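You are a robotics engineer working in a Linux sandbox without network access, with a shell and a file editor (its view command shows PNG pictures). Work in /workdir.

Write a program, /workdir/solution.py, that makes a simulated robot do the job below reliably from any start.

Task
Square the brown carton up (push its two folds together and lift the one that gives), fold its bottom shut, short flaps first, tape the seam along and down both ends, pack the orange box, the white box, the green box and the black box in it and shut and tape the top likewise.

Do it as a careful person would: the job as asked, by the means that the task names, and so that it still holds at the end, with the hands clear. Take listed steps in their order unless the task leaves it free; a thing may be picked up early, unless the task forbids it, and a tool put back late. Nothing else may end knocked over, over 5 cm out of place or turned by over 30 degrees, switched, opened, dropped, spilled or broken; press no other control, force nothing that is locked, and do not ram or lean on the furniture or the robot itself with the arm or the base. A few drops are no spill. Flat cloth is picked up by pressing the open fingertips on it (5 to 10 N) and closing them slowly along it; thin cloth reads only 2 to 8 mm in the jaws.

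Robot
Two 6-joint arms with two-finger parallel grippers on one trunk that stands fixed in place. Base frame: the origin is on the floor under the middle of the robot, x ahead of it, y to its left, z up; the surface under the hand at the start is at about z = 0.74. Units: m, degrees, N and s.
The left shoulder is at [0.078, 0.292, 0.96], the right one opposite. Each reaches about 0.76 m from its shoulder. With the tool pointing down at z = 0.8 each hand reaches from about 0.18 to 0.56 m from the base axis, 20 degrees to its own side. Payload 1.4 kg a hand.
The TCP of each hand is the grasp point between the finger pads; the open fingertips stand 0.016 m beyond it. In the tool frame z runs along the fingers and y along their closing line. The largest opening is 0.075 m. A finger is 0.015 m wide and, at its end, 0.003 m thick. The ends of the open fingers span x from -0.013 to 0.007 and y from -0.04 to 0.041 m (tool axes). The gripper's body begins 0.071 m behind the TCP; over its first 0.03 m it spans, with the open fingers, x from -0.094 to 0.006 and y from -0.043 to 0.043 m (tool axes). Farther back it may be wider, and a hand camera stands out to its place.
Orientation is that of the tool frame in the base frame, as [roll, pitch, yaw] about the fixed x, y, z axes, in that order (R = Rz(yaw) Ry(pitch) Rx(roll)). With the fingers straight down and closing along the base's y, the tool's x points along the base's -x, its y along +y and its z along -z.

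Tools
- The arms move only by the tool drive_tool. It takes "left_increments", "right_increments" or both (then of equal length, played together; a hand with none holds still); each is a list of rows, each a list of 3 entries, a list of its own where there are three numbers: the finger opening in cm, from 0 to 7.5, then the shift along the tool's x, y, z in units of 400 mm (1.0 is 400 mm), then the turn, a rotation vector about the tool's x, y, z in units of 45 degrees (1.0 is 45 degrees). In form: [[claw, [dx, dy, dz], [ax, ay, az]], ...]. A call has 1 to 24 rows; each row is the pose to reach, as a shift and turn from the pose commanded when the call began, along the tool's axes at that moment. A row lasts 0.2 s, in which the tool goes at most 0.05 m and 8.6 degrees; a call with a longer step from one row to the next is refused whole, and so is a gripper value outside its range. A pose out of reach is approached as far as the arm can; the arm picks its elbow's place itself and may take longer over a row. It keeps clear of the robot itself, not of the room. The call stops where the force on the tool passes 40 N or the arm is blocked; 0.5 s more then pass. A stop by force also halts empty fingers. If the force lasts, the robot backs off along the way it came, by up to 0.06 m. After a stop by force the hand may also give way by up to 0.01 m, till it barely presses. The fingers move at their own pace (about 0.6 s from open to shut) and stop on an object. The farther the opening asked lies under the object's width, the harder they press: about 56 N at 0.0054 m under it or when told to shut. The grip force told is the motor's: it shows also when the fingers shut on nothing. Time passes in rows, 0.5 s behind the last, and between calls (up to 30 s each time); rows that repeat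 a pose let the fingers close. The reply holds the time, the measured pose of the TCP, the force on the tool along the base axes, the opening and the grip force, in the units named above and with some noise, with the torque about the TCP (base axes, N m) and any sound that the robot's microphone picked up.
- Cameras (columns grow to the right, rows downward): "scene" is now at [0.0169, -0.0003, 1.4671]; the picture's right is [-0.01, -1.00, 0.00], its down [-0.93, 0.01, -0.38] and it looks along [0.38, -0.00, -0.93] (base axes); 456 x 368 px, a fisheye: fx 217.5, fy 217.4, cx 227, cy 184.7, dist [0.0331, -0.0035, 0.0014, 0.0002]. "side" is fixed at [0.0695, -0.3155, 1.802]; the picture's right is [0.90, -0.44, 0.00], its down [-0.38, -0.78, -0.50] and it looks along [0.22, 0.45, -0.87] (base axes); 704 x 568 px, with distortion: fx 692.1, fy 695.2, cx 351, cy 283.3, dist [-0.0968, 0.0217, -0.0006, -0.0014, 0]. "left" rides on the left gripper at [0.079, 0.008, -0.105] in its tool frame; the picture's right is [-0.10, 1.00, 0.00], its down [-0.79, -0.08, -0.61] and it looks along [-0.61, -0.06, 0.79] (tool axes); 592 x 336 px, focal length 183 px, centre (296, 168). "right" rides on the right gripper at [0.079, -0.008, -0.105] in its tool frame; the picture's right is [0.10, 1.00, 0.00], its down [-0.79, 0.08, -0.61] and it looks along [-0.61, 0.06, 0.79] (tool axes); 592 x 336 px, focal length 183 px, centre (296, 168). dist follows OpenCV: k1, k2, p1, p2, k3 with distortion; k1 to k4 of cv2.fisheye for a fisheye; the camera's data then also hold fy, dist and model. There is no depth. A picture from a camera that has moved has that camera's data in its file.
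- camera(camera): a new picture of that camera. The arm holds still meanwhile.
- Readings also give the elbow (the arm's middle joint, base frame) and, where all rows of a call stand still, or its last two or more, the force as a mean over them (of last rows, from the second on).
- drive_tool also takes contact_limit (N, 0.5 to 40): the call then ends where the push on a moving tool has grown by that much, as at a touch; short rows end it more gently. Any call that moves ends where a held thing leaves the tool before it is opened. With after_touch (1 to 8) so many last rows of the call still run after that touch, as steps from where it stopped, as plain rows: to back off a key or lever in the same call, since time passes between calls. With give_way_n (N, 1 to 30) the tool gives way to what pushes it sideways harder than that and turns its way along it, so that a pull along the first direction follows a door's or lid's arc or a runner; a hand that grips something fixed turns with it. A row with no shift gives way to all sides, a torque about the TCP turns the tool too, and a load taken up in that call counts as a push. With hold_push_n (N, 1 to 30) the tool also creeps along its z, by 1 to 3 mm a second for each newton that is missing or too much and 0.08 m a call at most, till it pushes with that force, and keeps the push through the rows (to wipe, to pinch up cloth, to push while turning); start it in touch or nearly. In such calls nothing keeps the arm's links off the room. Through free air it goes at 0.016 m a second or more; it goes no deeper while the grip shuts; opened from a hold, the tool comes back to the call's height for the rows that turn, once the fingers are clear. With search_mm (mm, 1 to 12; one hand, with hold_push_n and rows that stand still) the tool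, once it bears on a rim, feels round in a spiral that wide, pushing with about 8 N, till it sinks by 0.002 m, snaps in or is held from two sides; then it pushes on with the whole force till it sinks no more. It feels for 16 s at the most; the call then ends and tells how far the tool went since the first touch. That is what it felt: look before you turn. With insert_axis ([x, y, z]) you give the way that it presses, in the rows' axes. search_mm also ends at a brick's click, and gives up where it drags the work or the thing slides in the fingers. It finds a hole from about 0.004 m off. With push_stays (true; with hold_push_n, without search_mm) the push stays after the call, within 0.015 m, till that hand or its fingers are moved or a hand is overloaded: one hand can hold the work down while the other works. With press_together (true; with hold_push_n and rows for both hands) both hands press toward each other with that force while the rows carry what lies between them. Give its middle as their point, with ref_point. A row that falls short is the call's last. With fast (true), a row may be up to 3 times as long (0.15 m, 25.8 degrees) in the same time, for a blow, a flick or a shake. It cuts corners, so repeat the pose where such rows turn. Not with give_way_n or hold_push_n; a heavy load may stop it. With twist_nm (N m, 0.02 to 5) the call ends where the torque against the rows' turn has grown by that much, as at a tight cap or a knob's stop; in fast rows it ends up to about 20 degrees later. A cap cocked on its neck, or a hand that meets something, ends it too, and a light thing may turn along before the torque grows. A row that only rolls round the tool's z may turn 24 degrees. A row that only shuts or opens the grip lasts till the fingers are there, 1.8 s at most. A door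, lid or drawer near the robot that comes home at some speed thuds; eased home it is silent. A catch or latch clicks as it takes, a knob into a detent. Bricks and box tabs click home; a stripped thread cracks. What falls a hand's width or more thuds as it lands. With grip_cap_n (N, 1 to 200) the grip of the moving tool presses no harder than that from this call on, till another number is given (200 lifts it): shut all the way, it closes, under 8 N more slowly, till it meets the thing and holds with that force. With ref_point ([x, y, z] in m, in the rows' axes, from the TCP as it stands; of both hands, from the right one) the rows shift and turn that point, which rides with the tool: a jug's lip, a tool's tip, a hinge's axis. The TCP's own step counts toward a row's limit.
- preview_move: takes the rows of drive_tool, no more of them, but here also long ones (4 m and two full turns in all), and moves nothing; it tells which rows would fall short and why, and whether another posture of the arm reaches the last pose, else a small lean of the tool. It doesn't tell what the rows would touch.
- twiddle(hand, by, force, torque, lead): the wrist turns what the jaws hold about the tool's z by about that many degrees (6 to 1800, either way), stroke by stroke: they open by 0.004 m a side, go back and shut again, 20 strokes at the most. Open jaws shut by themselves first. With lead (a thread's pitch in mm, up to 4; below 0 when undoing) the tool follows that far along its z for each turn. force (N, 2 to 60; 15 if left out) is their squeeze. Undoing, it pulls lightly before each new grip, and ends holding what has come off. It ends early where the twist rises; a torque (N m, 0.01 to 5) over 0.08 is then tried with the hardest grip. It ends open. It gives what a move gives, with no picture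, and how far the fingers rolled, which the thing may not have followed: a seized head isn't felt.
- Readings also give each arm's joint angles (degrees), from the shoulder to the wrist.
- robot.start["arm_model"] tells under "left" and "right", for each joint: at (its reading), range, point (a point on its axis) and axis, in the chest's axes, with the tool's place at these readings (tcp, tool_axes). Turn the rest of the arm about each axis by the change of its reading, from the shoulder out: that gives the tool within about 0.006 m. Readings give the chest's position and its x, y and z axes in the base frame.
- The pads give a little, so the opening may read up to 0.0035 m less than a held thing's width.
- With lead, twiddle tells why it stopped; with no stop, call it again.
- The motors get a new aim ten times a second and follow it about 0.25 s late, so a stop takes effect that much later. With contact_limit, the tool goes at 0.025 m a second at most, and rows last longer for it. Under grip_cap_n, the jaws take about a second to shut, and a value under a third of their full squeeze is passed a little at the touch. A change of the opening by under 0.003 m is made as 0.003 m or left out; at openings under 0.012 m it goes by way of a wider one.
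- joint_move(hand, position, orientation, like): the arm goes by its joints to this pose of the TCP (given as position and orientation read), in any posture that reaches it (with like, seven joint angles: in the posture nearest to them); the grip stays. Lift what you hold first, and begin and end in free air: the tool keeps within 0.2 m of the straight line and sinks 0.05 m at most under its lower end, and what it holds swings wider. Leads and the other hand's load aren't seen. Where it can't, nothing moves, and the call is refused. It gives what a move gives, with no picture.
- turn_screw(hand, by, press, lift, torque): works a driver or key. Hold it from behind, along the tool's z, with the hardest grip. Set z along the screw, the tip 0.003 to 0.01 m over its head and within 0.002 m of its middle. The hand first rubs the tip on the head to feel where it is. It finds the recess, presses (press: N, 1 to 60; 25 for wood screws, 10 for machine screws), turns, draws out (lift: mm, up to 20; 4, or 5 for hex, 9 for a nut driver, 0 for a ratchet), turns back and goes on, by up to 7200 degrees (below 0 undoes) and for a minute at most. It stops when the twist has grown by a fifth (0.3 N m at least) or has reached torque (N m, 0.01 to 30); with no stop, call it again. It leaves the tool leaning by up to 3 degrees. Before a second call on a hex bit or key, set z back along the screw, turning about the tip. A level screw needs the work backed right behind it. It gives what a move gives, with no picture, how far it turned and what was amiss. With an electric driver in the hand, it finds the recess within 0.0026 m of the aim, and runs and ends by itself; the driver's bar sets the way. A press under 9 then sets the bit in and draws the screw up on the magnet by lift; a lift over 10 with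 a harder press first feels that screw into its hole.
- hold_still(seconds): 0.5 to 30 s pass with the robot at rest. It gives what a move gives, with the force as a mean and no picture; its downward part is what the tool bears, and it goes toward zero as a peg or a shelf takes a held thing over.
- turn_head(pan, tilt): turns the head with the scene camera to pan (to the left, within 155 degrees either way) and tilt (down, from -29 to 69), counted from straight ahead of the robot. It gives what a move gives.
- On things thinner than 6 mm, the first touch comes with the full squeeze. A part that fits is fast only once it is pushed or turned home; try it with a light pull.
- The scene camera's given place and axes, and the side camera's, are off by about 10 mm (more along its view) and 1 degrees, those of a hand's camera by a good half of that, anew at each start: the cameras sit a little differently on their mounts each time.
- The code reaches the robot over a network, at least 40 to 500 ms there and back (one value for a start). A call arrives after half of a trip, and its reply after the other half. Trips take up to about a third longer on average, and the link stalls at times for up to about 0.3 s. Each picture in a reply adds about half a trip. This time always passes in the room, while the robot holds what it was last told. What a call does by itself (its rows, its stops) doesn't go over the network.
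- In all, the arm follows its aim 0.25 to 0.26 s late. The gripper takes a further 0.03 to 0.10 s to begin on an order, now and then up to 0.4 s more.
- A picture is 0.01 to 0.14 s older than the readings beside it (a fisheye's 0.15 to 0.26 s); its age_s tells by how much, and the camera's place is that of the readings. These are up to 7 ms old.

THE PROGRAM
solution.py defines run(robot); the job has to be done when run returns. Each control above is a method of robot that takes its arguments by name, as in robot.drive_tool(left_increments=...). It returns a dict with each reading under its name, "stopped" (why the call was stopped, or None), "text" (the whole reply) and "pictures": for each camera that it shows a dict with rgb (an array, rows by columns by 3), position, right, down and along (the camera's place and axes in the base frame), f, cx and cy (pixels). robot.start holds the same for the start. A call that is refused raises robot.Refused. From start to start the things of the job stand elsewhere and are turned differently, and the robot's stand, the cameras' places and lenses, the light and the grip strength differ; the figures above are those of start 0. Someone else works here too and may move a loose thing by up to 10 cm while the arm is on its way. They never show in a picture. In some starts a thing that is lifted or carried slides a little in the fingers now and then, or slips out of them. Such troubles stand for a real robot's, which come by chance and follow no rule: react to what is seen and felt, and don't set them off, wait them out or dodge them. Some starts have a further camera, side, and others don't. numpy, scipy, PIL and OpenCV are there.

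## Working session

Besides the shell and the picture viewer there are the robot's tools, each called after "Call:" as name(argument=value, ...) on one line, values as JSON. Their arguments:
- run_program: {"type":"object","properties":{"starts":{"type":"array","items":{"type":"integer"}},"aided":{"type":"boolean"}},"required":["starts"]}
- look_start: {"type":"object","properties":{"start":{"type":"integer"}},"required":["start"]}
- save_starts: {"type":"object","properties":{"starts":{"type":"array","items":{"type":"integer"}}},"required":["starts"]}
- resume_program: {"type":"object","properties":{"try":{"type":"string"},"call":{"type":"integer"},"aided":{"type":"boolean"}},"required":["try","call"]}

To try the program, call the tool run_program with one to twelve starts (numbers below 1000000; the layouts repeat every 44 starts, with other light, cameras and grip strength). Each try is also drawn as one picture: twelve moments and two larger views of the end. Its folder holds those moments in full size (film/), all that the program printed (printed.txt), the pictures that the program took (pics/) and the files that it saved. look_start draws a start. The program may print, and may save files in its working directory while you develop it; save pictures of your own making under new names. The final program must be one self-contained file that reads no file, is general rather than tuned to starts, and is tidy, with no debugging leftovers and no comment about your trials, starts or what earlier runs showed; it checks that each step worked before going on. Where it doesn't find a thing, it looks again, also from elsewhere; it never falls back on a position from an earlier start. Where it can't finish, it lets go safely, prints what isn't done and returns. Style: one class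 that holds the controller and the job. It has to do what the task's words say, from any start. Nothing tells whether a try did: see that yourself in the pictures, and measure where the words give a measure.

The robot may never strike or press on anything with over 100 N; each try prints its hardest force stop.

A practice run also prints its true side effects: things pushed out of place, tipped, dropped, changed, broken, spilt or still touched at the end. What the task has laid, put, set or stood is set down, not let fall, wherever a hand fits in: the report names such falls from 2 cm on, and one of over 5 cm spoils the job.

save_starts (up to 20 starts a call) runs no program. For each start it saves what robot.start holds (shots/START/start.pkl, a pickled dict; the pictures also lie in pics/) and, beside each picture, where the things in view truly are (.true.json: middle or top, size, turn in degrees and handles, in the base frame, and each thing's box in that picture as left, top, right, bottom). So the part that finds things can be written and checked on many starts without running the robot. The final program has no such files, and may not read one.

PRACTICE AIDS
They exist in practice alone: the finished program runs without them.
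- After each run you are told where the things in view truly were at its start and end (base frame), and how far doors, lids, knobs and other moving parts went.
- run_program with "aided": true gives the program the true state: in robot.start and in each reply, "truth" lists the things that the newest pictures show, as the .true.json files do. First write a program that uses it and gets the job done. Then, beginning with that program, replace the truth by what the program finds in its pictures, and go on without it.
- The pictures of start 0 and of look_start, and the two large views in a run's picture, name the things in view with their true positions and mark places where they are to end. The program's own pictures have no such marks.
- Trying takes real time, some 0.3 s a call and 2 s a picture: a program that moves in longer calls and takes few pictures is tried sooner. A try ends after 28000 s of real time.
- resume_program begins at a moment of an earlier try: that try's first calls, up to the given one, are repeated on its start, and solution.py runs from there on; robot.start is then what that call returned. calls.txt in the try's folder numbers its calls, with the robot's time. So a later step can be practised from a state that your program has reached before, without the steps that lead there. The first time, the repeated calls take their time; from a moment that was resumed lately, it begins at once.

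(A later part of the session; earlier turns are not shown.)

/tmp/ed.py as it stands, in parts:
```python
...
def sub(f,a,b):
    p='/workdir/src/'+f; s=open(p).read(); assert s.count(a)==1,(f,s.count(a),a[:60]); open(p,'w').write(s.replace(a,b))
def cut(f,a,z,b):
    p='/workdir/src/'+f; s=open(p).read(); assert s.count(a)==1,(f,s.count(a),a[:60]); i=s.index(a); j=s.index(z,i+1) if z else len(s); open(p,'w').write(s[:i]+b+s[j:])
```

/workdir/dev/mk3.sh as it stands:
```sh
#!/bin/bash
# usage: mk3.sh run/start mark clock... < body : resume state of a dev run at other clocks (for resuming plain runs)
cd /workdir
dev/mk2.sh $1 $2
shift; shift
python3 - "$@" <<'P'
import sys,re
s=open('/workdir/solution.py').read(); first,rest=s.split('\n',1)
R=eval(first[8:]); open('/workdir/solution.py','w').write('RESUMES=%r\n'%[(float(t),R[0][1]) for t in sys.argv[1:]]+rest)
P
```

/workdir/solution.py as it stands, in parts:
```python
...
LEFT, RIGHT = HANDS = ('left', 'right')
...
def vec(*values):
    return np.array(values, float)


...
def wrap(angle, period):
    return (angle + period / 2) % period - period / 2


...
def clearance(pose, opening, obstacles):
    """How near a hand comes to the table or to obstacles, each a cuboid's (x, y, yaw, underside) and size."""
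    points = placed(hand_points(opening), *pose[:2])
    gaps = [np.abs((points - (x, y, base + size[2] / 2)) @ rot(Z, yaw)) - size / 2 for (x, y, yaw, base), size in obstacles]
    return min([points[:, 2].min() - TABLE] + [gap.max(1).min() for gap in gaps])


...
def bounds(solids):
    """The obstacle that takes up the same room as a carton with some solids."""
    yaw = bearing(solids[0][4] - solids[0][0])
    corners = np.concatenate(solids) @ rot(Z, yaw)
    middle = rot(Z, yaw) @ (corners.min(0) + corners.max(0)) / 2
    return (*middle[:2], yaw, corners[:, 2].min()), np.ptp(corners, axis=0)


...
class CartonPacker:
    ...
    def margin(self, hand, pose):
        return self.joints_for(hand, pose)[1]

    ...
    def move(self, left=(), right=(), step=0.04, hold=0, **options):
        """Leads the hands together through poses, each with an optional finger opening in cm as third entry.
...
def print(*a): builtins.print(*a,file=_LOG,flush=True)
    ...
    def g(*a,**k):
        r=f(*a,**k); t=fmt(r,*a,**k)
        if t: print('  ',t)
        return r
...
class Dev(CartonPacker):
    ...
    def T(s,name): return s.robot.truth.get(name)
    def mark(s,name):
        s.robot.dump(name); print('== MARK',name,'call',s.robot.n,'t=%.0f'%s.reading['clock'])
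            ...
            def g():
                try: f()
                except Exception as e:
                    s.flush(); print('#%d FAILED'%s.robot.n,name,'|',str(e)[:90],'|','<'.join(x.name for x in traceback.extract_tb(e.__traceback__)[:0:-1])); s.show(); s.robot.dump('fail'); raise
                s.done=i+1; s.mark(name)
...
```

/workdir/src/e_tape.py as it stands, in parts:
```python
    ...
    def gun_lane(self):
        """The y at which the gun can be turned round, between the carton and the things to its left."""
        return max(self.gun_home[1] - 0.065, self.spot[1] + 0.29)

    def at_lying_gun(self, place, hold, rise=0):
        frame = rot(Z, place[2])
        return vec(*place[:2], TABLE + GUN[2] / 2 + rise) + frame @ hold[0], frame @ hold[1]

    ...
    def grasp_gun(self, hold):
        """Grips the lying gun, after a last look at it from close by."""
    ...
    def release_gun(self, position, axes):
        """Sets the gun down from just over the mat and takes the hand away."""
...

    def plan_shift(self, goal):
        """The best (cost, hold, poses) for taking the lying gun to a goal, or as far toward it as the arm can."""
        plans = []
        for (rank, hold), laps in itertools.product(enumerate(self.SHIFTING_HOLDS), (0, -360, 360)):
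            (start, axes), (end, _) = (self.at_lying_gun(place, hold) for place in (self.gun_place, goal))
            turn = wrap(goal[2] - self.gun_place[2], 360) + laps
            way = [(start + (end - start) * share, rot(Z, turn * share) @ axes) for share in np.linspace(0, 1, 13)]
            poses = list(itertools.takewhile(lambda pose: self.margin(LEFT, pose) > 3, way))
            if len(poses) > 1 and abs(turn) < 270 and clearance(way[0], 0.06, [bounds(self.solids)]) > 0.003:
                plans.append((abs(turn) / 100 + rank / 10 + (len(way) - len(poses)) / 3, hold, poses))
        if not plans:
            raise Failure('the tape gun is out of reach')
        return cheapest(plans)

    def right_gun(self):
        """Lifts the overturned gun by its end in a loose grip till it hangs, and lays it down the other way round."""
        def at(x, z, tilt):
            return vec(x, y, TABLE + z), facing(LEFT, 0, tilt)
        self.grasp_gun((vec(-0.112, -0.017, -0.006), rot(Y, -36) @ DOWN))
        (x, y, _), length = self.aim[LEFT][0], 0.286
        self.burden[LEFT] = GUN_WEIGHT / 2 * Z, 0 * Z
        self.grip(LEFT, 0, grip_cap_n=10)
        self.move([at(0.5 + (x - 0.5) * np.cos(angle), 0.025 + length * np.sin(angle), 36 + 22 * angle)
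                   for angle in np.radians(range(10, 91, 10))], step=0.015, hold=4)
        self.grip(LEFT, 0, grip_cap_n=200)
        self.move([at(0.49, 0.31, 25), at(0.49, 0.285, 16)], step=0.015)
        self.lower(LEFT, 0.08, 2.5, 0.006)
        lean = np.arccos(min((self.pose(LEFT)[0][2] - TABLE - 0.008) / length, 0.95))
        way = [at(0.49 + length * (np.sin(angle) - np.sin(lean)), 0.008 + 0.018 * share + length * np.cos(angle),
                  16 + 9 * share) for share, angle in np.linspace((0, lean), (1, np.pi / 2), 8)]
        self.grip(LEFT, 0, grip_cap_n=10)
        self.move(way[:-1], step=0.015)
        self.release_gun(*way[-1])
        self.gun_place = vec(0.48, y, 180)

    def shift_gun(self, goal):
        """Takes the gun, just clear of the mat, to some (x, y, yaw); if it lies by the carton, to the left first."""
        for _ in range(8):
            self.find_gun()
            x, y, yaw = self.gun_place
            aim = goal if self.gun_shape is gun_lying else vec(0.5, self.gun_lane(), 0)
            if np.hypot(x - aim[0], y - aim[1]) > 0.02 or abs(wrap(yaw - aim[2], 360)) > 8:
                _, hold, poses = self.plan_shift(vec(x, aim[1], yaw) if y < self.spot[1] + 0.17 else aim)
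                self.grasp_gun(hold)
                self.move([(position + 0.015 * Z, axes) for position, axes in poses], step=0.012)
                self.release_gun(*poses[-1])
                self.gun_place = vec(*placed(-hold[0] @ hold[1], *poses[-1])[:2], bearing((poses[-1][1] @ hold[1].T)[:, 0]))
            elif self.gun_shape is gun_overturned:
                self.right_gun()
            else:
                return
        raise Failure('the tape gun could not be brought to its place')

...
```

Call:
resume_program(try="094_start2032", call=227, aided=true)

```text
start 2032: the program ran to its end; ended at 597 s after 143 calls; force stops 0; side effects: uw roller1 was pushed out of place; picture: runs/106_start2032/film.png
truly, at the start (base frame, m): brown carton middle [0.423, 0.038, 0.742], turned -85.0 degrees; orange box middle [0.659, -0.111, 0.757], turned -6.0 degrees; brown carton inside top [0.384, 0.034, 0.808], turned -85.0 degrees; white box middle [0.591, -0.019, 0.757], turned -79.0 degrees; green box middle [0.614, 0.122, 0.757], turned -162.0 degrees; black box middle [0.722, 0.006, 0.757], turned -77.0 degrees; brown carton back bottom flap middle [0.356, -0.099, 0.75], turned to 0.0 degrees (shut 90.0, open 0.0); brown carton back wall middle [0.435, -0.092, 0.75], turned to 178.0 degrees (shut 90.0, open 0.0); brown carton left bottom flap middle [0.346, 0.061, 0.748], turned to 0.0 degrees (shut 90.0, open 0.0); brown carton left wall middle [0.421, 0.068, 0.748], turned to 2.0 degrees (shut 90.0, open 0.0); brown carton front bottom flap middle [0.345, 0.031, 0.742], turned to 0.0 degrees (shut 90.0, open 0.0); brown carton left top flap middle [0.495, 0.074, 0.748], turned to 0.0 degrees (shut 90.0, open 0.0); red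 tape gun middle [0.482, 0.339, 0.769], turned 12.0 degrees; brown carton back top flap middle [0.513, -0.085, 0.75], turned to 0.0 degrees (shut 90.0, open 0.0); brown carton front top flap middle [0.502, 0.044, 0.742], turned to 0.0 degrees (shut 90.0, open 0.0); roll hub middle [0.39, 0.505, 0.756], turned -90.0 degrees
truly, at the end (base frame, m): brown carton middle [0.423, 0.037, 0.742], turned -85.0 degrees; orange box middle [0.409, -0.303, 0.757], turned -1.0 degrees; brown carton inside top [0.384, 0.034, 0.808], turned -85.0 degrees; white box middle [0.412, -0.384, 0.757], turned -1.0 degrees; green box middle [0.411, -0.465, 0.757], turned 180.0 degrees; black box middle [0.411, -0.544, 0.757], turned 180.0 degrees; roll hub middle [0.39, 0.505, 0.756], turned -90.0 degrees; clamp disc middle [0.4, 0.645, 0.747], turned -90.0 degrees; red tape gun middle [0.41, 0.274, 0.769], turned -105.0 degrees; guard film roll middle [0.39, 0.785, 0.755], turned -90.0 degrees
truly, parts that move: brown carton back bottom flap turns from 90 (shut) to 0 (open) degrees: 0 at the start, 0 to 0.5 on the way, 0.5 at the end; brown carton back wall turns from 90 (shut) to 0 (open) degrees: 178 at the start, 178 to 178 on the way, 178 at the end; brown carton left bottom flap turns from 90 (shut) to 0 (open) degrees: 0 at the start, 0 to 0.3 on the way, 0.3 at the end; brown carton left wall turns from 90 (shut) to 0 (open) degrees: 2 at the start, 2 to 2 on the way, 2 at the end; brown carton front bottom flap turns from 90 (shut) to 0 (open) degrees: 0 at the start, 0 to 0.1 on the way, 0.1 at the end; brown carton left top flap turns from 90 (shut) to 0 (open) degrees: 0 at the start, 0 to 0 on the way, 0 at the end; brown carton back top flap turns from 90 (shut) to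 0 (open) degrees: 0 at the start, 0 to 0 on the way, 0 at the end; brown carton front top flap turns from 90 (shut) to 0 (open) degrees: 0 at the start, 0 to 0 on the way, 0 at the end
```

```bash
cd /workdir; cut -c1-200 runs/106*/log.txt | tail -90; ls runs/106*/pics | grep png | tr '\n' ' '
```

```text
   shift [ 0.486  0.34  10.   ] -> [0.52  0.276 0.   ] cost 0.10 hold [0] 13
   gunfit [ 0.482  0.343 12.245] [80 79]
== MARK lane call 235 t=411
   RIGHT GUN
   gunfit [ 0.522  0.274 -0.34 ] [75 73]
#238 [0.351 0.26  0.808] [-1.  1.  1.] 0.0598 [0.522, 0.272, 0.769] 0.0 0
#239 [0.388 0.26  0.768] [-2. -0.  2.] 0.0598 [0.522, 0.272, 0.769] 0.0 0
#242 [0.391 0.259 0.769] [-1.  0.  0.] 0.0218 [0.522, 0.272, 0.769] 0.0 0
#244 [0.391 0.259 0.77 ] [-2. -0. -2.] 0.0221 [0.522, 0.272, 0.769] 0.0 0
#247 [0.493 0.257 1.038] [-2. -0. -5.] 0.0221 [0.538, 0.27, 0.917] -2.0 72
#248 [0.494 0.257 1.039] [-2.  0. -4.] 0.0218 [0.539, 0.27, 0.918] -2.0 72
#250 [0.5   0.257 1.026] [-4. -1. -6.] 0.0218 [0.439, 0.273, 0.914] 180.0 121
#251 [0.496 0.258 1.017] [ 4. -1. -3.] 0.0218 [0.433, 0.273, 0.905] 180.0 123
#252 [0.496 0.258 1.01 ] [ 4. -1. -2.] 0.0218 [0.432, 0.273, 0.899] 180.0 123
#253 [0.495 0.258 1.004] [ 5. -1. -2.] 0.0218 [0.432, 0.273, 0.893] 180.0 123
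#254 [0.496 0.258 0.999] [ 5. -0. -3.] 0.0218 [0.432, 0.273, 0.887] -180.0 123
#255 [0.495 0.258 0.993] [ 5. -0. -3.] 0.0218 [0.432, 0.273, 0.882] -180.0 123
#256 [0.492 0.257 0.988] [ 4. -0. -1.] 0.0218 [0.427, 0.272, 0.878] -180.0 123
#257 [0.487 0.256 0.985] [4. 0. 5.] 0.0218 [0.419, 0.27, 0.877] -179.0 124
#258 [0.487 0.255 0.984] [3. 0. 2.] 0.0221 [0.42, 0.27, 0.876] -179.0 125
#260 [0.609 0.255 0.806] [-3. -1. -0.] 0.0221 [0.486, 0.267, 0.785] -180.0 172
#261 [0.613 0.254 0.784] [ 0. -0.  1.] 0.0221 [0.49, 0.267, 0.774] -180.0 176
#264 [0.617 0.256 0.769] [-4. -0.  2.] 0.0221 [0.494, 0.27, 0.769] -180.0 179
#265 [0.618 0.257 0.767] [ 2. -1.  1.] 0.0219 [0.495, 0.27, 0.768] -180.0 178
#266 [0.619 0.258 0.769] [-3. -0.  0.] 0.0598 [0.496, 0.269, 0.767] -180.0 176
#268 [0.601 0.256 0.868] [ 0.  0. -1.] 0.0598 [0.496, 0.269, 0.767] -180.0 176
== MARK righted call 269 t=462
[  0.515    0.2382 180.    ] gun_overturned None
   shift [  0.514   0.238 180.   ] -> [0.5   0.276 0.   ] cost 3.43 hold [3] 9
   gunfit [  0.517   0.24  179.068] [59 52]
#275 [0.591 0.255 0.821] [-4. -0. -0.] 0.0598 [0.496, 0.269, 0.767] -180.0 176
#276 [0.602 0.255 0.773] [-4.  1.  1.] 0.0598 [0.496, 0.269, 0.767] -180.0 176
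#280 [0.604 0.255 0.772] [-6.  0. -0.] 0.0218 [0.496, 0.269, 0.768] -180.0 177
#282 [0.475 0.257 0.785] [ 2.  1. -5.] 0.0218 [0.538, 0.341, 0.775] 63.0 179
#283 [0.474 0.258 0.785] [ 3. -0. -5.] 0.0218 [0.539, 0.34, 0.776] 62.0 179
#285 [0.473 0.259 0.773] [-2. -1.  1.] 0.0218 [0.54, 0.34, 0.769] 61.0 177
#286 [0.473 0.259 0.773] [-1. -0.  4.] 0.0218 [0.54, 0.34, 0.768] 61.0 177
#287 [0.476 0.258 0.773] [ 0. -0.  1.] 0.0598 [0.538, 0.34, 0.767] 61.0 176
#289 [0.489 0.269 0.876] [ 0. -1. -1.] 0.0598 [0.538, 0.34, 0.767] 61.0 176
   shift [ 0.505  0.349 60.   ] -> [0.5   0.276 0.   ] cost 0.60 hold [0] 13
   gunfit [ 0.511  0.361 59.657] [56 48]
#295 [0.478 0.28  0.825] [-0.  0.  1.] 0.0598 [0.538, 0.34, 0.767] 61.0 176
#296 [0.483 0.278 0.773] [-1. -0.  1.] 0.0598 [0.538, 0.34, 0.767] 61.0 176
#298 [0.482 0.28  0.771] [-2.  0.  0.] 0.0218 [0.539, 0.34, 0.767] 60.0 176
#300 [0.416 0.258 0.785] [ 3.  0. -6.] 0.0218 [0.499, 0.241, 0.78] 2.0 177
#301 [0.416 0.259 0.785] [ 4. -0. -5.] 0.0218 [0.499, 0.241, 0.78] 1.0 176
#303 [0.418 0.26  0.771] [-1. -0. -2.] 0.0218 [0.501, 0.24, 0.768] 1.0 176
#304 [0.417 0.259 0.771] [-0.  0. -2.] 0.0218 [0.501, 0.24, 0.767] 0.0 176
#305 [0.416 0.26  0.77 ] [ 2. -0. -1.] 0.0598 [0.501, 0.241, 0.767] 0.0 176
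#307 [0.423 0.258 0.878] [-0. -0. -0.] 0.0598 [0.501, 0.241, 0.767] 0.0 176
   RIGHT GUN
   gunfit [ 0.493  0.277 -0.612] [52 41]
#312 [0.347 0.264 0.802] [0. 0. 1.] 0.0598 [0.501, 0.241, 0.767] 0.0 176
#313 [0.378 0.263 0.762] [-2.  0.  1.] 0.0598 [0.501, 0.241, 0.767] 0.0 176
#315 [0.381 0.261 0.763] [-1.  0.  1.] 0.0218 [0.501, 0.241, 0.767] 0.0 176
#317 [0.382 0.261 0.764] [-2.  1. -1.] 0.0221 [0.501, 0.241, 0.767] 0.0 176
#320 [0.491 0.263 1.037] [-2.  0. -5.] 0.0221 [0.535, 0.244, 0.927] 1.0 110
#321 [0.493 0.263 1.039] [-1. -0. -3.] 0.0218 [0.537, 0.244, 0.929] 1.0 111
#323 [0.498 0.263 1.026] [-4. -0. -7.] 0.0218 [0.445, 0.246, 0.922] 178.0 62
#324 [0.494 0.263 1.017] [ 4. -0. -3.] 0.0218 [0.438, 0.246, 0.913] 178.0 60
#325 [0.493 0.263 1.011] [ 5. -1. -2.] 0.0218 [0.438, 0.246, 0.907] 178.0 60
#326 [0.494 0.262 1.006] [ 4. -1. -2.] 0.0218 [0.439, 0.246, 0.902] 178.0 60
#327 [0.494 0.263 0.999] [ 4. -1. -3.] 0.0218 [0.438, 0.246, 0.896] 178.0 60
#328 [0.495 0.263 0.994] [ 4. -1. -3.] 0.0218 [0.439, 0.246, 0.89] 178.0 60
#329 [0.495 0.263 0.988] [ 5. -0. -3.] 0.0218 [0.439, 0.246, 0.884] 178.0 60
#330 [0.492 0.264 0.983] [ 4. -1.  0.] 0.0218 [0.436, 0.246, 0.88] 178.0 60
#331 [0.493 0.263 0.983] [-2.  0. -4.] 0.0221 [0.437, 0.246, 0.881] 178.0 60
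#333 [0.616 0.263 0.809] [ 0. -0.  0.] 0.0221 [0.507, 0.245, 0.791] 179.0 9
#334 [0.614 0.263 0.785] [ 0. -1.  0.] 0.0221 [0.504, 0.245, 0.777] 179.0 4
#337 [0.616 0.263 0.769] [-4.  0.  4.] 0.0221 [0.507, 0.246, 0.769] 179.0 1
#338 [0.616 0.263 0.768] [2. 0. 3.] 0.0221 [0.507, 0.247, 0.769] 179.0 1
#339 [0.614 0.263 0.767] [2. 0. 0.] 0.06 [0.507, 0.247, 0.769] 179.0 0
#341 [0.598 0.262 0.869] [ 0. -0. -1.] 0.06 [0.507, 0.247, 0.769] 179.0 0
== MARK righted call 342 t=570
   shift [  0.507   0.247 182.   ] -> [   0.41     0.276 -105.   ] cost 1.03 hold [3] 13
   gunfit [  0.505   0.249 180.041] [86 77]
#346 [0.573 0.265 0.822] [-4.  0.  0.] 0.06 [0.507, 0.247, 0.769] 179.0 0
#347 [0.588 0.266 0.774] [-4.  0. -0.] 0.06 [0.507, 0.247, 0.769] 179.0 0
#349 [0.592 0.266 0.773] [ 4. -0.  3.] 0.0218 [0.507, 0.247, 0.769] 180.0 0
#352 [0.414 0.359 0.785] [ 2.  0. -5.] 0.0218 [0.408, 0.271, 0.784] -106.0 1
#353 [0.415 0.359 0.785] [ 3.  0. -5.] 0.0218 [0.409, 0.271, 0.784] -106.0 1
#355 [0.414 0.361 0.77 ] [-1.  1.  1.] 0.0218 [0.41, 0.274, 0.769] -106.0 1
#356 [0.415 0.362 0.77 ] [ 1. -0.  0.] 0.0218 [0.41, 0.274, 0.769] -106.0 1
#357 [0.415 0.361 0.77 ] [0. 0. 0.] 0.0598 [0.41, 0.274, 0.769] -105.0 0
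#359 [0.418 0.349 0.876] [-0.  0. -0.] 0.0598 [0.41, 0.274, 0.769] -105.0 0
[   0.4055    0.276  -109.    ] gun_lying {'name': 'red tape gun', 'centre': [0.41, 0.274, 0.769], 'size': [0.307, 0.125, 0.058], 'yaw': -105.0, 'tilt': 0, 'foot_top_z': [0.74, 0.798], 'handles': [[0.
266_scene.png 268_left.png 283_scene.png 285_left.png 291_scene.png 293_scene.png 297_scene.png 307_scene.png 315_scene.png 318_scene.png 319_scene.png 320_scene.png 322_left.png 329_scene.png 336_scene.png 340_scene.png 342_left.png 347_scene.png 354_scene.png 357_scene.png 359_left.png 364_scene.png 366_scene.png 370_scene.png 380_scene.png 388_scene.png 391_scene.png 393_left.png 398_scene.png 406_scene.png 409_scene.png 
```

```bash
cd /workdir; cat > /tmp/e6.py <<'EOF'
exec(open('/workdir/dev/ed.py').read())
f='e_tape.py'
cut(f,'    def plan_shift(self, goal):','        if not plans:','''    def plan_shift(self, goal):
        """The best (cost, hold, places) for taking the lying gun to a goal, or as far toward it as the arm can."""
        plans = []
        for (rank, hold), laps in itertools.product(enumerate(self.SHIFTING_HOLDS), (0, -360, 360)):
            turn = wrap(goal[2] - self.gun_place[2], 360) + laps
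            way = np.linspace(self.gun_place, (*goal[:2], self.gun_place[2] + turn), 13)
            places = list(itertools.takewhile(lambda place: self.margin(LEFT, self.at_lying_gun(place, hold)) > 3, way))
            gap = clearance(self.at_lying_gun(way[0], hold), 0.06, [bounds(self.solids)])
            if len(places) > 1 and abs(turn) < 270 and gap > 0.003:
                plans.append((abs(turn) / 100 + rank / 10 + (len(way) - len(places)) / 3, hold, places))
''')
cut(f,'                _, hold, poses = self.plan_shift(','            elif self.gun_shape is gun_overturned:','''                _, hold, places = self.plan_shift(vec(x, aim[1], yaw) if y < self.spot[1] + 0.17 else aim)
                self.grasp_gun(hold)
                self.move([self.at_lying_gun(place, hold, 0.015) for place in places], step=0.012)
                self.release_gun(*self.at_lying_gun(places[-1], hold))
                self.gun_place = places[-1]
''')
sub(f,'''        """Lifts the overturned gun by its end in a loose grip till it hangs, and lays it down the other way round."""
''','''        """Lifts the overturned gun by its end in a loose grip till it hangs, and lays it down the other way round.

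        It is swung well past the upright before its nose is set on the mat, so that it leans the right way from there.
        """
''')
sub(f,'self.gun_place = vec(0.48, y, 180)','self.gun_place = vec(0.5, y, 180)')
EOF
python3 /tmp/e6.py; sed -n '/def plan_shift/,/def carry_gun/p' src/e_tape.py; grep -n "rise" src/e_tape.py | head; cat > /tmp/body_rg.py <<'EOF'
LAST='lined'
def main(b):
    release=b.release_gun
    def rel(*a):
        release(*a); g=b.T('red tape gun') or {}
        print('#%d'%b.robot.n,g.get('centre'),g.get('yaw'),g.get('tilt'))
    b.release_gun=rel
    b.shift_gun(vec(0.52,b.gun_lane(),0)); b.mark('lane')
    grasp=b.grasp_gun
    b.grasp_gun=lambda h: grasp((h[0]-0.02*X+0.006*Z,h[1]))
    b.right_gun(); b.grasp_gun=grasp
    b.shift_gun(vec(0.41,b.gun_lane(),-105)); print(b.gun_place,b.gun_shape.__name__)
    b.shift_gun(b.gun_home); print(b.gun_place,b.gun_shape.__name__)
EOF
dev/mk3.sh 95/2032 lined 385.8 < /tmp/body_rg.py; python3 -m py_compile solution.py
```

```text
    def plan_shift(self, goal):
        """The best (cost, hold, places) for taking the lying gun to a goal, or as far toward it as the arm can."""
        plans = []
        for (rank, hold), laps in itertools.product(enumerate(self.SHIFTING_HOLDS), (0, -360, 360)):
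            turn = wrap(goal[2] - self.gun_place[2], 360) + laps
            way = np.linspace(self.gun_place, (*goal[:2], self.gun_place[2] + turn), 13)
            places = list(itertools.takewhile(lambda place: self.margin(LEFT, self.at_lying_gun(place, hold)) > 3, way))
            gap = clearance(self.at_lying_gun(way[0], hold), 0.06, [bounds(self.solids)])
            if len(places) > 1 and abs(turn) < 270 and gap > 0.003:
                plans.append((abs(turn) / 100 + rank / 10 + (len(way) - len(places)) / 3, hold, places))
        if not plans:
            raise Failure('the tape gun is out of reach')
        return cheapest(plans)

    def right_gun(self):
        """Lifts the overturned gun by its end in a loose grip till it hangs, and lays it down the other way round.

        It is swung well past the upright before its nose is set on the mat, so that it leans the right way from there.
        """
        def at(x, z, tilt):
            return vec(x, y, TABLE + z), facing(LEFT, 0, tilt)
        self.grasp_gun((vec(-0.112, -0.017, -0.006), rot(Y, -36) @ DOWN))
        (x, y, _), length = self.aim[LEFT][0], 0.286
        self.burden[LEFT] = GUN_WEIGHT / 2 * Z, 0 * Z
        self.grip(LEFT, 0, grip_cap_n=10)
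        self.move([at(0.5 + (x - 0.5) * np.cos(angle), 0.025 + length * np.sin(angle), 36 + 22 * angle)
                   for angle in np.radians(range(10, 91, 10))], step=0.015, hold=4)
        self.grip(LEFT, 0, grip_cap_n=200)
        self.move([at(0.49, 0.31, 25), at(0.49, 0.285, 16)], step=0.015)
        self.lower(LEFT, 0.08, 2.5, 0.006)
        lean = np.arccos(min((self.pose(LEFT)[0][2] - TABLE - 0.008) / length, 0.95))
        way = [at(0.49 + length * (np.sin(angle) - np.sin(lean)), 0.008 + 0.018 * share + length * np.cos(angle),
                  16 + 9 * share) for share, angle in np.linspace((0, lean), (1, np.pi / 2), 8)]
        self.grip(LEFT, 0, grip_cap_n=10)
        self.move(way[:-1], step=0.015)
        self.release_gun(*way[-1])
        self.gun_place = vec(0.5, y, 180)

    def shift_gun(self, goal):
        """Takes the gun, just clear of the mat, to some (x, y, yaw); if it lies by the carton, to the left first."""
        for _ in range(8):
            self.find_gun()
            x, y, yaw = self.gun_place
            aim = goal if self.gun_shape is gun_lying else vec(0.5, self.gun_lane(), 0)
            if np.hypot(x - aim[0], y - aim[1]) > 0.02 or abs(wrap(yaw - aim[2], 360)) > 8:
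                _, hold, places = self.plan_shift(vec(x, aim[1], yaw) if y < self.spot[1] + 0.17 else aim)
                self.grasp_gun(hold)
                self.move([self.at_lying_gun(place, hold, 0.015) for place in places], step=0.012)
                self.release_gun(*self.at_lying_gun(places[-1], hold))
                self.gun_place = places[-1]
            elif self.gun_shape is gun_overturned:
                self.right_gun()
            else:
                return
        raise Failure('the tape gun could not be brought to its place')

    def carry_gun(self, by_way_of, goal):
21:    def at_lying_gun(self, place, hold, rise=0):
23:        return vec(*place[:2], TABLE + GUN[2] / 2 + rise) + frame @ hold[0], frame @ hold[1]
185:        self.bear_down(RIGHT, lambda rise: lid(0.018, rise, 12), 13)
194:        self.bear_down(RIGHT, lambda rise: lid(rise, 12), 12)
resume 095_start2032 call 218 375.0
```

Call:
resume_program(try="094_start2032", call=227, aided=true)

```text
start 2032: the program ran to its end; ended at 625 s after 143 calls; force stops 0; side effects: none; picture: runs/107_start2032/film.png
truly, at the start (base frame, m): brown carton middle [0.423, 0.038, 0.742], turned -85.0 degrees; orange box middle [0.659, -0.111, 0.757], turned -6.0 degrees; brown carton inside top [0.384, 0.034, 0.808], turned -85.0 degrees; white box middle [0.591, -0.019, 0.757], turned -79.0 degrees; green box middle [0.614, 0.122, 0.757], turned -162.0 degrees; black box middle [0.722, 0.006, 0.757], turned -77.0 degrees; brown carton back bottom flap middle [0.356, -0.099, 0.75], turned to 0.0 degrees (shut 90.0, open 0.0); brown carton back wall middle [0.435, -0.092, 0.75], turned to 178.0 degrees (shut 90.0, open 0.0); brown carton left bottom flap middle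 [0.346, 0.061, 0.748], turned to 0.0 degrees (shut 90.0, open 0.0); brown carton left wall middle [0.421, 0.068, 0.748], turned to 2.0 degrees (shut 90.0, open 0.0); brown carton front bottom flap middle [0.345, 0.031, 0.742], turned to 0.0 degrees (shut 90.0, open 0.0); brown carton left top flap middle [0.495, 0.074, 0.748], turned to 0.0 degrees (shut 90.0, open 0.0); red tape gun middle [0.482, 0.339, 0.769], turned 12.0 degrees; brown carton back top flap middle [0.513, -0.085, 0.75], turned to 0.0 degrees (shut 90.0, open 0.0); brown carton front top flap middle [0.502, 0.044, 0.742], turned to 0.0 degrees (shut 90.0, open 0.0); roll hub middle [0.39, 0.505, 0.756], turned -90.0 degrees
truly, at the end (base frame, m): brown carton middle [0.423, 0.037, 0.742], turned -85.0 degrees; orange box middle [0.409, -0.303, 0.757], turned -1.0 degrees; brown carton inside top [0.384, 0.034, 0.808], turned -85.0 degrees; white box middle [0.412, -0.384, 0.757], turned -1.0 degrees; green box middle [0.411, -0.465, 0.757], turned 180.0 degrees; black box middle [0.411, -0.544, 0.757], turned 180.0 degrees; roll hub middle [0.39, 0.505, 0.756], turned -90.0 degrees; clamp disc middle [0.4, 0.645, 0.747], turned -90.0 degrees; white guide roller middle [0.505, 0.485, 0.762], turned -90.0 degrees; guard film roll middle [0.39, 0.785, 0.755], turned -90.0 degrees; red tape gun middle [0.487, 0.339, 0.769], turned 10.0 degrees
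truly, parts that move: brown carton back bottom flap turns from 90 (shut) to 0 (open) degrees: 0 at the start, 0 to 0.5 on the way, 0.5 at the end; brown carton back wall turns from 90 (shut) to 0 (open) degrees: 178 at the start, 178 to 178 on the way, 178 at the end; brown carton left bottom flap turns from 90 (shut) to 0 (open) degrees: 0 at the start, 0 to 0.3 on the way, 0.3 at the end; brown carton left wall turns from 90 (shut) to 0 (open) degrees: 2 at the start, 2 to 2 on the way, 2 at the end; brown carton front bottom flap turns from 90 (shut) to 0 (open) degrees: 0 at the start, 0 to 0.1 on the way, 0.1 at the end; brown carton left top flap turns from 90 (shut) to 0 (open) degrees: 0 at the start, 0 to 0.3 on the way, 0.3 at the end; brown carton back top flap turns from 90 (shut) to 0 (open) degrees: 0 at the start, 0 to 0 on the way, 0 at the end; brown carton front top flap turns from 90 (shut) to 0 (open) degrees: 0 at the start, 0 to 0 on the way, 0 at the end
```

```bash
cd /workdir; cut -c1-200 runs/107*/log.txt | tail -60
```

```text
   shift [ 0.486  0.34  10.   ] -> [0.52  0.276 0.   ] cost 0.10 hold [0] 13
   gunfit [ 0.482  0.343 12.193] [80 80]
#234 None None None
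== MARK lane call 235 t=411
   RIGHT GUN
   gunfit [ 0.521  0.275 -0.302] [74 73]
#264 None None None
== MARK righted call 264 t=462
   shift [  0.518   0.239 180.   ] -> [0.5   0.276 0.   ] cost 3.43 hold [3] 9
   gunfit [  0.521   0.24  178.886] [60 52]
#282 None None None
   shift [ 0.507  0.274 60.   ] -> [0.5   0.276 0.   ] cost 0.60 hold [0] 13
   gunfit [ 0.507  0.272 58.923] [58 52]
#296 None None None
   RIGHT GUN
   gunfit [ 0.509  0.276 -0.693] [52 42]
#328 None None None
== MARK righted call 328 t=570
   shift [  0.503   0.247 180.   ] -> [   0.41     0.276 -105.   ] cost 1.05 hold [3] 13
   gunfit [  0.502   0.247 180.04 ] [86 76]
#343 [0.409, 0.273, 0.769] -105.0 0
[  0.4045   0.273  253.    ] gun_lying
   shift [  0.406   0.274 253.   ] -> [ 0.482  0.34  10.   ] cost 1.17 hold [0] 13
   gunfit [  0.41    0.275 255.189] [82 77]
#360 [0.487, 0.339, 0.769] 10.0 0
[  0.491   0.346 372.   ] gun_lying
```

```bash
cd /workdir; cat src/*.py > solution.py; python3 -m py_compile solution.py; awk 'length>124{print FILENAME": "FNR}' solution.py; cp solution.py /tmp/final_108.py; rm -rf /tmp/src_108; cp -r src /tmp/src_108; diff /tmp/final_103.py solution.py | grep -c '^[<>]'
```

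```text
45
```

Call:
run_program(starts=[2000,2001,2002,2003,2004,2005,2006,2007,2008,2009,2010,2011])

```text
start 2000: the program ran to its end; ended at 1229 s after 679 calls; force stops 0; side effects: none; picture: runs/108_start2000/film.png
truly, at the start (base frame, m): orange box middle [0.637, -0.157, 0.757], turned 112.0 degrees; brown carton inside top [0.365, 0.135, 0.808], turned -90.0 degrees; white box middle [0.625, -0.034, 0.757], turned 42.0 degrees; green box middle [0.574, 0.142, 0.757], turned -17.0 degrees; black box middle [0.676, 0.178, 0.757], turned 81.0 degrees; brown carton left bottom flap middle [0.33, 0.165, 0.748], turned to 0.0 degrees (shut 90.0, open 0.0); brown carton left wall middle [0.405, 0.165, 0.748], turned to 2.0 degrees (shut 90.0, open 0.0); brown carton front bottom flap middle [0.326, 0.135, 0.742], turned to 0.0 degrees (shut 90.0, open 0.0); brown carton left top flap middle [0.48, 0.165, 0.748], turned to 0.0 degrees (shut 90.0, open 0.0); brown carton front top flap middle [0.484, 0.135, 0.742], turned to 0.0 degrees (shut 90.0, open 0.0); red tape gun middle [0.459, 0.329, 0.769], turned 10.0 degrees; brown carton back bottom flap middle [0.326, 0.005, 0.75], turned to 0.0 degrees (shut 90.0, open 0.0); brown carton back wall middle [0.405, 0.005, 0.75], turned to 178.0 degrees (shut 90.0, open 0.0); brown carton right bottom flap middle [0.33, -0.025, 0.744], turned to -0.0 degrees (shut 90.0, open 0.0); brown carton right wall middle [0.405, -0.025, 0.744], turned to 2.0 degrees (shut 90.0, open 0.0); brown carton back top flap middle [0.484, 0.005, 0.75], turned to 0.0 degrees (shut 90.0, open 0.0)
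truly, at the end (base frame, m): brown carton middle [0.348, 0.011, 0.787], turned 23.0 degrees; orange box middle [0.321, -0.082, 0.764], turned -68.0 degrees; brown carton inside top [0.374, -0.05, 0.748], turned 23.0 degrees; white box middle [0.383, -0.051, 0.762], turned 114.0 degrees; green box middle [0.315, -0.081, 0.798], turned 114.0 degrees; black box middle [0.374, -0.057, 0.795], turned 113.0 degrees; roll hub middle [0.34, 0.505, 0.756], turned -90.0 degrees; clamp disc middle [0.35, 0.645, 0.747], turned -90.0 degrees; white guide roller middle [0.455, 0.485, 0.762], turned -90.0 degrees; guard film roll middle [0.34, 0.785, 0.755], turned -90.0 degrees; black guide roller middle [0.52, 0.485, 0.762], turned -90.0 degrees
truly, parts that move: brown carton left bottom flap turns from 90 (shut) to 0 (open) degrees: 0 at the start, 0 to 167.1 on the way, 89.7 at the end; brown carton left wall turns from 90 (shut) to 0 (open) degrees: 2 at the start, 2 to 135 on the way, 87.3 at the end; brown carton front bottom flap turns from 90 (shut) to 0 (open) degrees: 0 at the start, -1.5 to 90.7 on the way, 90 at the end; brown carton left top flap turns from 90 (shut) to 0 (open) degrees: 0 at the start, 0 to 104.1 on the way, 89.8 at the end; brown carton front top flap turns from 90 (shut) to 0 (open) degrees: 0 at the start, -0.9 to 90.8 on the way, 90.2 at the end; brown carton back bottom flap turns from 90 (shut) to 0 (open) degrees: 0 at the start, -28.6 to 90.7 on the way, 90 at the end; brown carton back wall turns from 90 (shut) to 0 (open) degrees: 178 at the start, 45 to 178 on the way, 92.7 at the end; brown carton right bottom flap turns from 90 (shut) to 0 (open) degrees: -0 at the start, -0 to 163.9 on the way, 89.7 at the end
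The carton is packed, and shut and taped at both ends.

start 2001: the program ran to its end; ended at 1214 s after 624 calls; force stops 0; side effects: none; picture: runs/108_start2001/film.png
truly, at the start (base frame, m): orange box middle [0.591, -0.101, 0.757], turned -114.0 degrees; brown carton inside top [0.365, 0.135, 0.808], turned -90.0 degrees; white box middle [0.496, -0.157, 0.757], turned -87.0 degrees; green box middle [0.646, 0.035, 0.757], turned 109.0 degrees; black box middle [0.62, 0.172, 0.757], turned -144.0 degrees; brown carton left bottom flap middle [0.33, 0.165, 0.748], turned to 0.0 degrees (shut 90.0, open 0.0); brown carton left wall middle [0.405, 0.165, 0.748], turned to 2.0 degrees (shut 90.0, open 0.0); brown carton front bottom flap middle [0.326, 0.135, 0.742], turned to 0.0 degrees (shut 90.0, open 0.0); brown carton left top flap middle [0.48, 0.165, 0.748], turned to 0.0 degrees (shut 90.0, open 0.0); brown carton front top flap middle [0.484, 0.135, 0.742], turned to 0.0 degrees (shut 90.0, open 0.0); brown carton back bottom flap middle [0.326, 0.005, 0.75], turned to 0.0 degrees (shut 90.0, open 0.0); brown carton back wall middle [0.405, 0.005, 0.75], turned to 178.0 degrees (shut 90.0, open 0.0); brown carton right bottom flap middle [0.33, -0.025, 0.744], turned to -0.0 degrees (shut 90.0, open 0.0); brown carton right wall middle [0.405, -0.025, 0.744], turned to 2.0 degrees (shut 90.0, open 0.0); brown carton back top flap middle [0.484, 0.005, 0.75], turned to 0.0 degrees (shut 90.0, open 0.0); red tape gun middle [0.459, 0.329, 0.769], turned 10.0 degrees
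truly, at the end (base frame, m): brown carton middle [0.346, 0.009, 0.787], turned 25.0 degrees; orange box middle [0.327, -0.086, 0.764], turned -63.0 degrees; brown carton inside top [0.375, -0.051, 0.748], turned 25.0 degrees; white box middle [0.387, -0.056, 0.762], turned 113.0 degrees; green box middle [0.318, -0.088, 0.798], turned -63.0 degrees; black box middle [0.376, -0.059, 0.796], turned -65.0 degrees; roll hub middle [0.34, 0.505, 0.756], turned -90.0 degrees; clamp disc middle [0.35, 0.645, 0.747], turned -90.0 degrees; white guide roller middle [0.455, 0.485, 0.762], turned -90.0 degrees; guard film roll middle [0.34, 0.785, 0.755], turned -90.0 degrees; black guide roller middle [0.52, 0.485, 0.762], turned -90.0 degrees
truly, parts that move: brown carton left bottom flap turns from 90 (shut) to 0 (open) degrees: 0 at the start, 0 to 166.3 on the way, 89.7 at the end; brown carton left wall turns from 90 (shut) to 0 (open) degrees: 2 at the start, 2 to 135 on the way, 87.2 at the end; brown carton front bottom flap turns from 90 (shut) to 0 (open) degrees: 0 at the start, -1.5 to 90.7 on the way, 90 at the end; brown carton left top flap turns from 90 (shut) to 0 (open) degrees: 0 at the start, 0 to 104.3 on the way, 89.8 at the end; brown carton front top flap turns from 90 (shut) to 0 (open) degrees: 0 at the start, -0.3 to 90.8 on the way, 90.1 at the end; brown carton back bottom flap turns from 90 (shut) to 0 (open) degrees: 0 at the start, -23.2 to 90.6 on the way, 90 at the end; brown carton back wall turns from 90 (shut) to 0 (open) degrees: 178 at the start, 45 to 178 on the way, 92.8 at the end; brown carton right bottom flap turns from 90 (shut) to 0 (open) degrees: -0 at the start, -0 to 164.4 on the way, 89.7 at the end
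The carton is packed, and shut and taped at both ends.

start 2002: the program ran to its end; ended at 1251 s after 668 calls; force stops 0; side effects: none; picture: runs/108_start2002/film.png
truly, at the start (base frame, m): brown carton middle [0.391, -0.01, 0.742], turned -81.0 degrees; orange box middle [0.657, -0.191, 0.757], turned 24.0 degrees; brown carton inside top [0.352, -0.016, 0.808], turned -81.0 degrees; white box middle [0.729, 0.012, 0.757], turned -117.0 degrees; green box middle [0.586, -0.07, 0.757], turned -69.0 degrees; black box middle [0.557, 0.133, 0.757], turned -70.0 degrees; brown carton back bottom flap middle [0.333, -0.151, 0.75], turned to 0.0 degrees (shut 90.0, open 0.0); brown carton back wall middle [0.411, -0.139, 0.75], turned to 178.0 degrees (shut 90.0, open 0.0); brown carton back top flap middle [0.489, -0.127, 0.75], turned to 0.0 degrees (shut 90.0, open 0.0); brown carton left wall middle [0.387, 0.019, 0.748], turned to 2.0 degrees (shut 90.0, open 0.0); brown carton front bottom flap middle [0.313, -0.022, 0.742], turned to 0.0 degrees (shut 90.0, open 0.0); brown carton left bottom flap middle [0.313, 0.008, 0.748], turned to 0.0 degrees (shut 90.0, open 0.0); brown carton left top flap middle [0.461, 0.031, 0.748], turned to 0.0 degrees (shut 90.0, open 0.0); red tape gun middle [0.521, 0.285, 0.769], turned 11.0 degrees; brown carton front top flap middle [0.469, 0.001, 0.742], turned to 0.0 degrees (shut 90.0, open 0.0); roll hub middle [0.39, 0.455, 0.756], turned -90.0 degrees
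truly, at the end (base frame, m): brown carton middle [0.345, -0.02, 0.787], turned 18.0 degrees; orange box middle [0.31, -0.11, 0.764], turned 109.0 degrees; brown carton inside top [0.366, -0.083, 0.748], turned 18.0 degrees; white box middle [0.376, -0.091, 0.76], turned -73.0 degrees; green box middle [0.304, -0.111, 0.798], turned 111.0 degrees; black box middle [0.365, -0.094, 0.794], turned 109.0 degrees; roll hub middle [0.39, 0.455, 0.756], turned -90.0 degrees; clamp disc middle [0.4, 0.595, 0.747], turned -90.0 degrees; guard film roll middle [0.39, 0.735, 0.755], turned -90.0 degrees; white guide roller middle [0.505, 0.435, 0.762], turned -90.0 degrees
truly, parts that move: brown carton back bottom flap turns from 90 (shut) to 0 (open) degrees: 0 at the start, -20.6 to 90.5 on the way, 90 at the end; brown carton back wall turns from 90 (shut) to 0 (open) degrees: 178 at the start, 45 to 178 on the way, 93 at the end; brown carton back top flap turns from 90 (shut) to 0 (open) degrees: 0 at the start, -0.7 to 90.4 on the way, 88.6 at the end; brown carton left wall turns from 90 (shut) to 0 (open) degrees: 2 at the start, 2 to 135 on the way, 87 at the end; brown carton front bottom flap turns from 90 (shut) to 0 (open) degrees: 0 at the start, -1 to 90.6 on the way, 90 at the end; brown carton left bottom flap turns from 90 (shut) to 0 (open) degrees: 0 at the start, 0 to 167 on the way, 89.7 at the end; brown carton left top flap turns from 90 (shut) to 0 (open) degrees: 0 at the start, 0 to 104.4 on the way, 89.8 at the end; brown carton front top flap turns from 90 (shut) to 0 (open) degrees: 0 at the start, -0.2 to 90.8 on the way, 90.1 at the end
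The carton is packed, and shut and taped at both ends.

start 2003: the program ran to its end; ended at 1183 s after 653 calls; force stops 0; side effects: none; picture: runs/108_start2003/film.png
truly, at the start (base frame, m): orange box middle [0.537, -0.167, 0.757], turned -18.0 degrees; brown carton inside top [0.326, 0.005, 0.808], turned -100.0 degrees; white box middle [0.574, -0.073, 0.757], turned -83.0 degrees; green box middle [0.578, 0.022, 0.757], turned -80.0 degrees; black box middle [0.519, 0.127, 0.757], turned -120.0 degrees; brown carton back wall middle [0.342, -0.13, 0.75], turned to 178.0 degrees (shut 90.0, open 0.0); brown carton back bottom flap middle [0.265, -0.116, 0.75], turned to 0.0 degrees (shut 90.0, open 0.0); brown carton left bottom flap middle [0.297, 0.04, 0.748], turned to 0.0 degrees (shut 90.0, open 0.0); brown carton back top flap middle [0.42, -0.144, 0.75], turned to 0.0 degrees (shut 90.0, open 0.0); brown carton left wall middle [0.371, 0.027, 0.748], turned to 2.0 degrees (shut 90.0, open 0.0); brown carton front bottom flap middle [0.288, 0.012, 0.742], turned to 0.0 degrees (shut 90.0, open 0.0); brown carton left top flap middle [0.444, 0.014, 0.748], turned to 0.0 degrees (shut 90.0, open 0.0); brown carton front top flap middle [0.443, -0.016, 0.742], turned to 0.0 degrees (shut 90.0, open 0.0); red tape gun middle [0.419, 0.287, 0.769], turned 9.0 degrees; white guide roller middle [0.405, 0.435, 0.762], turned -90.0 degrees; roll hub middle [0.29, 0.455, 0.756], turned -90.0 degrees
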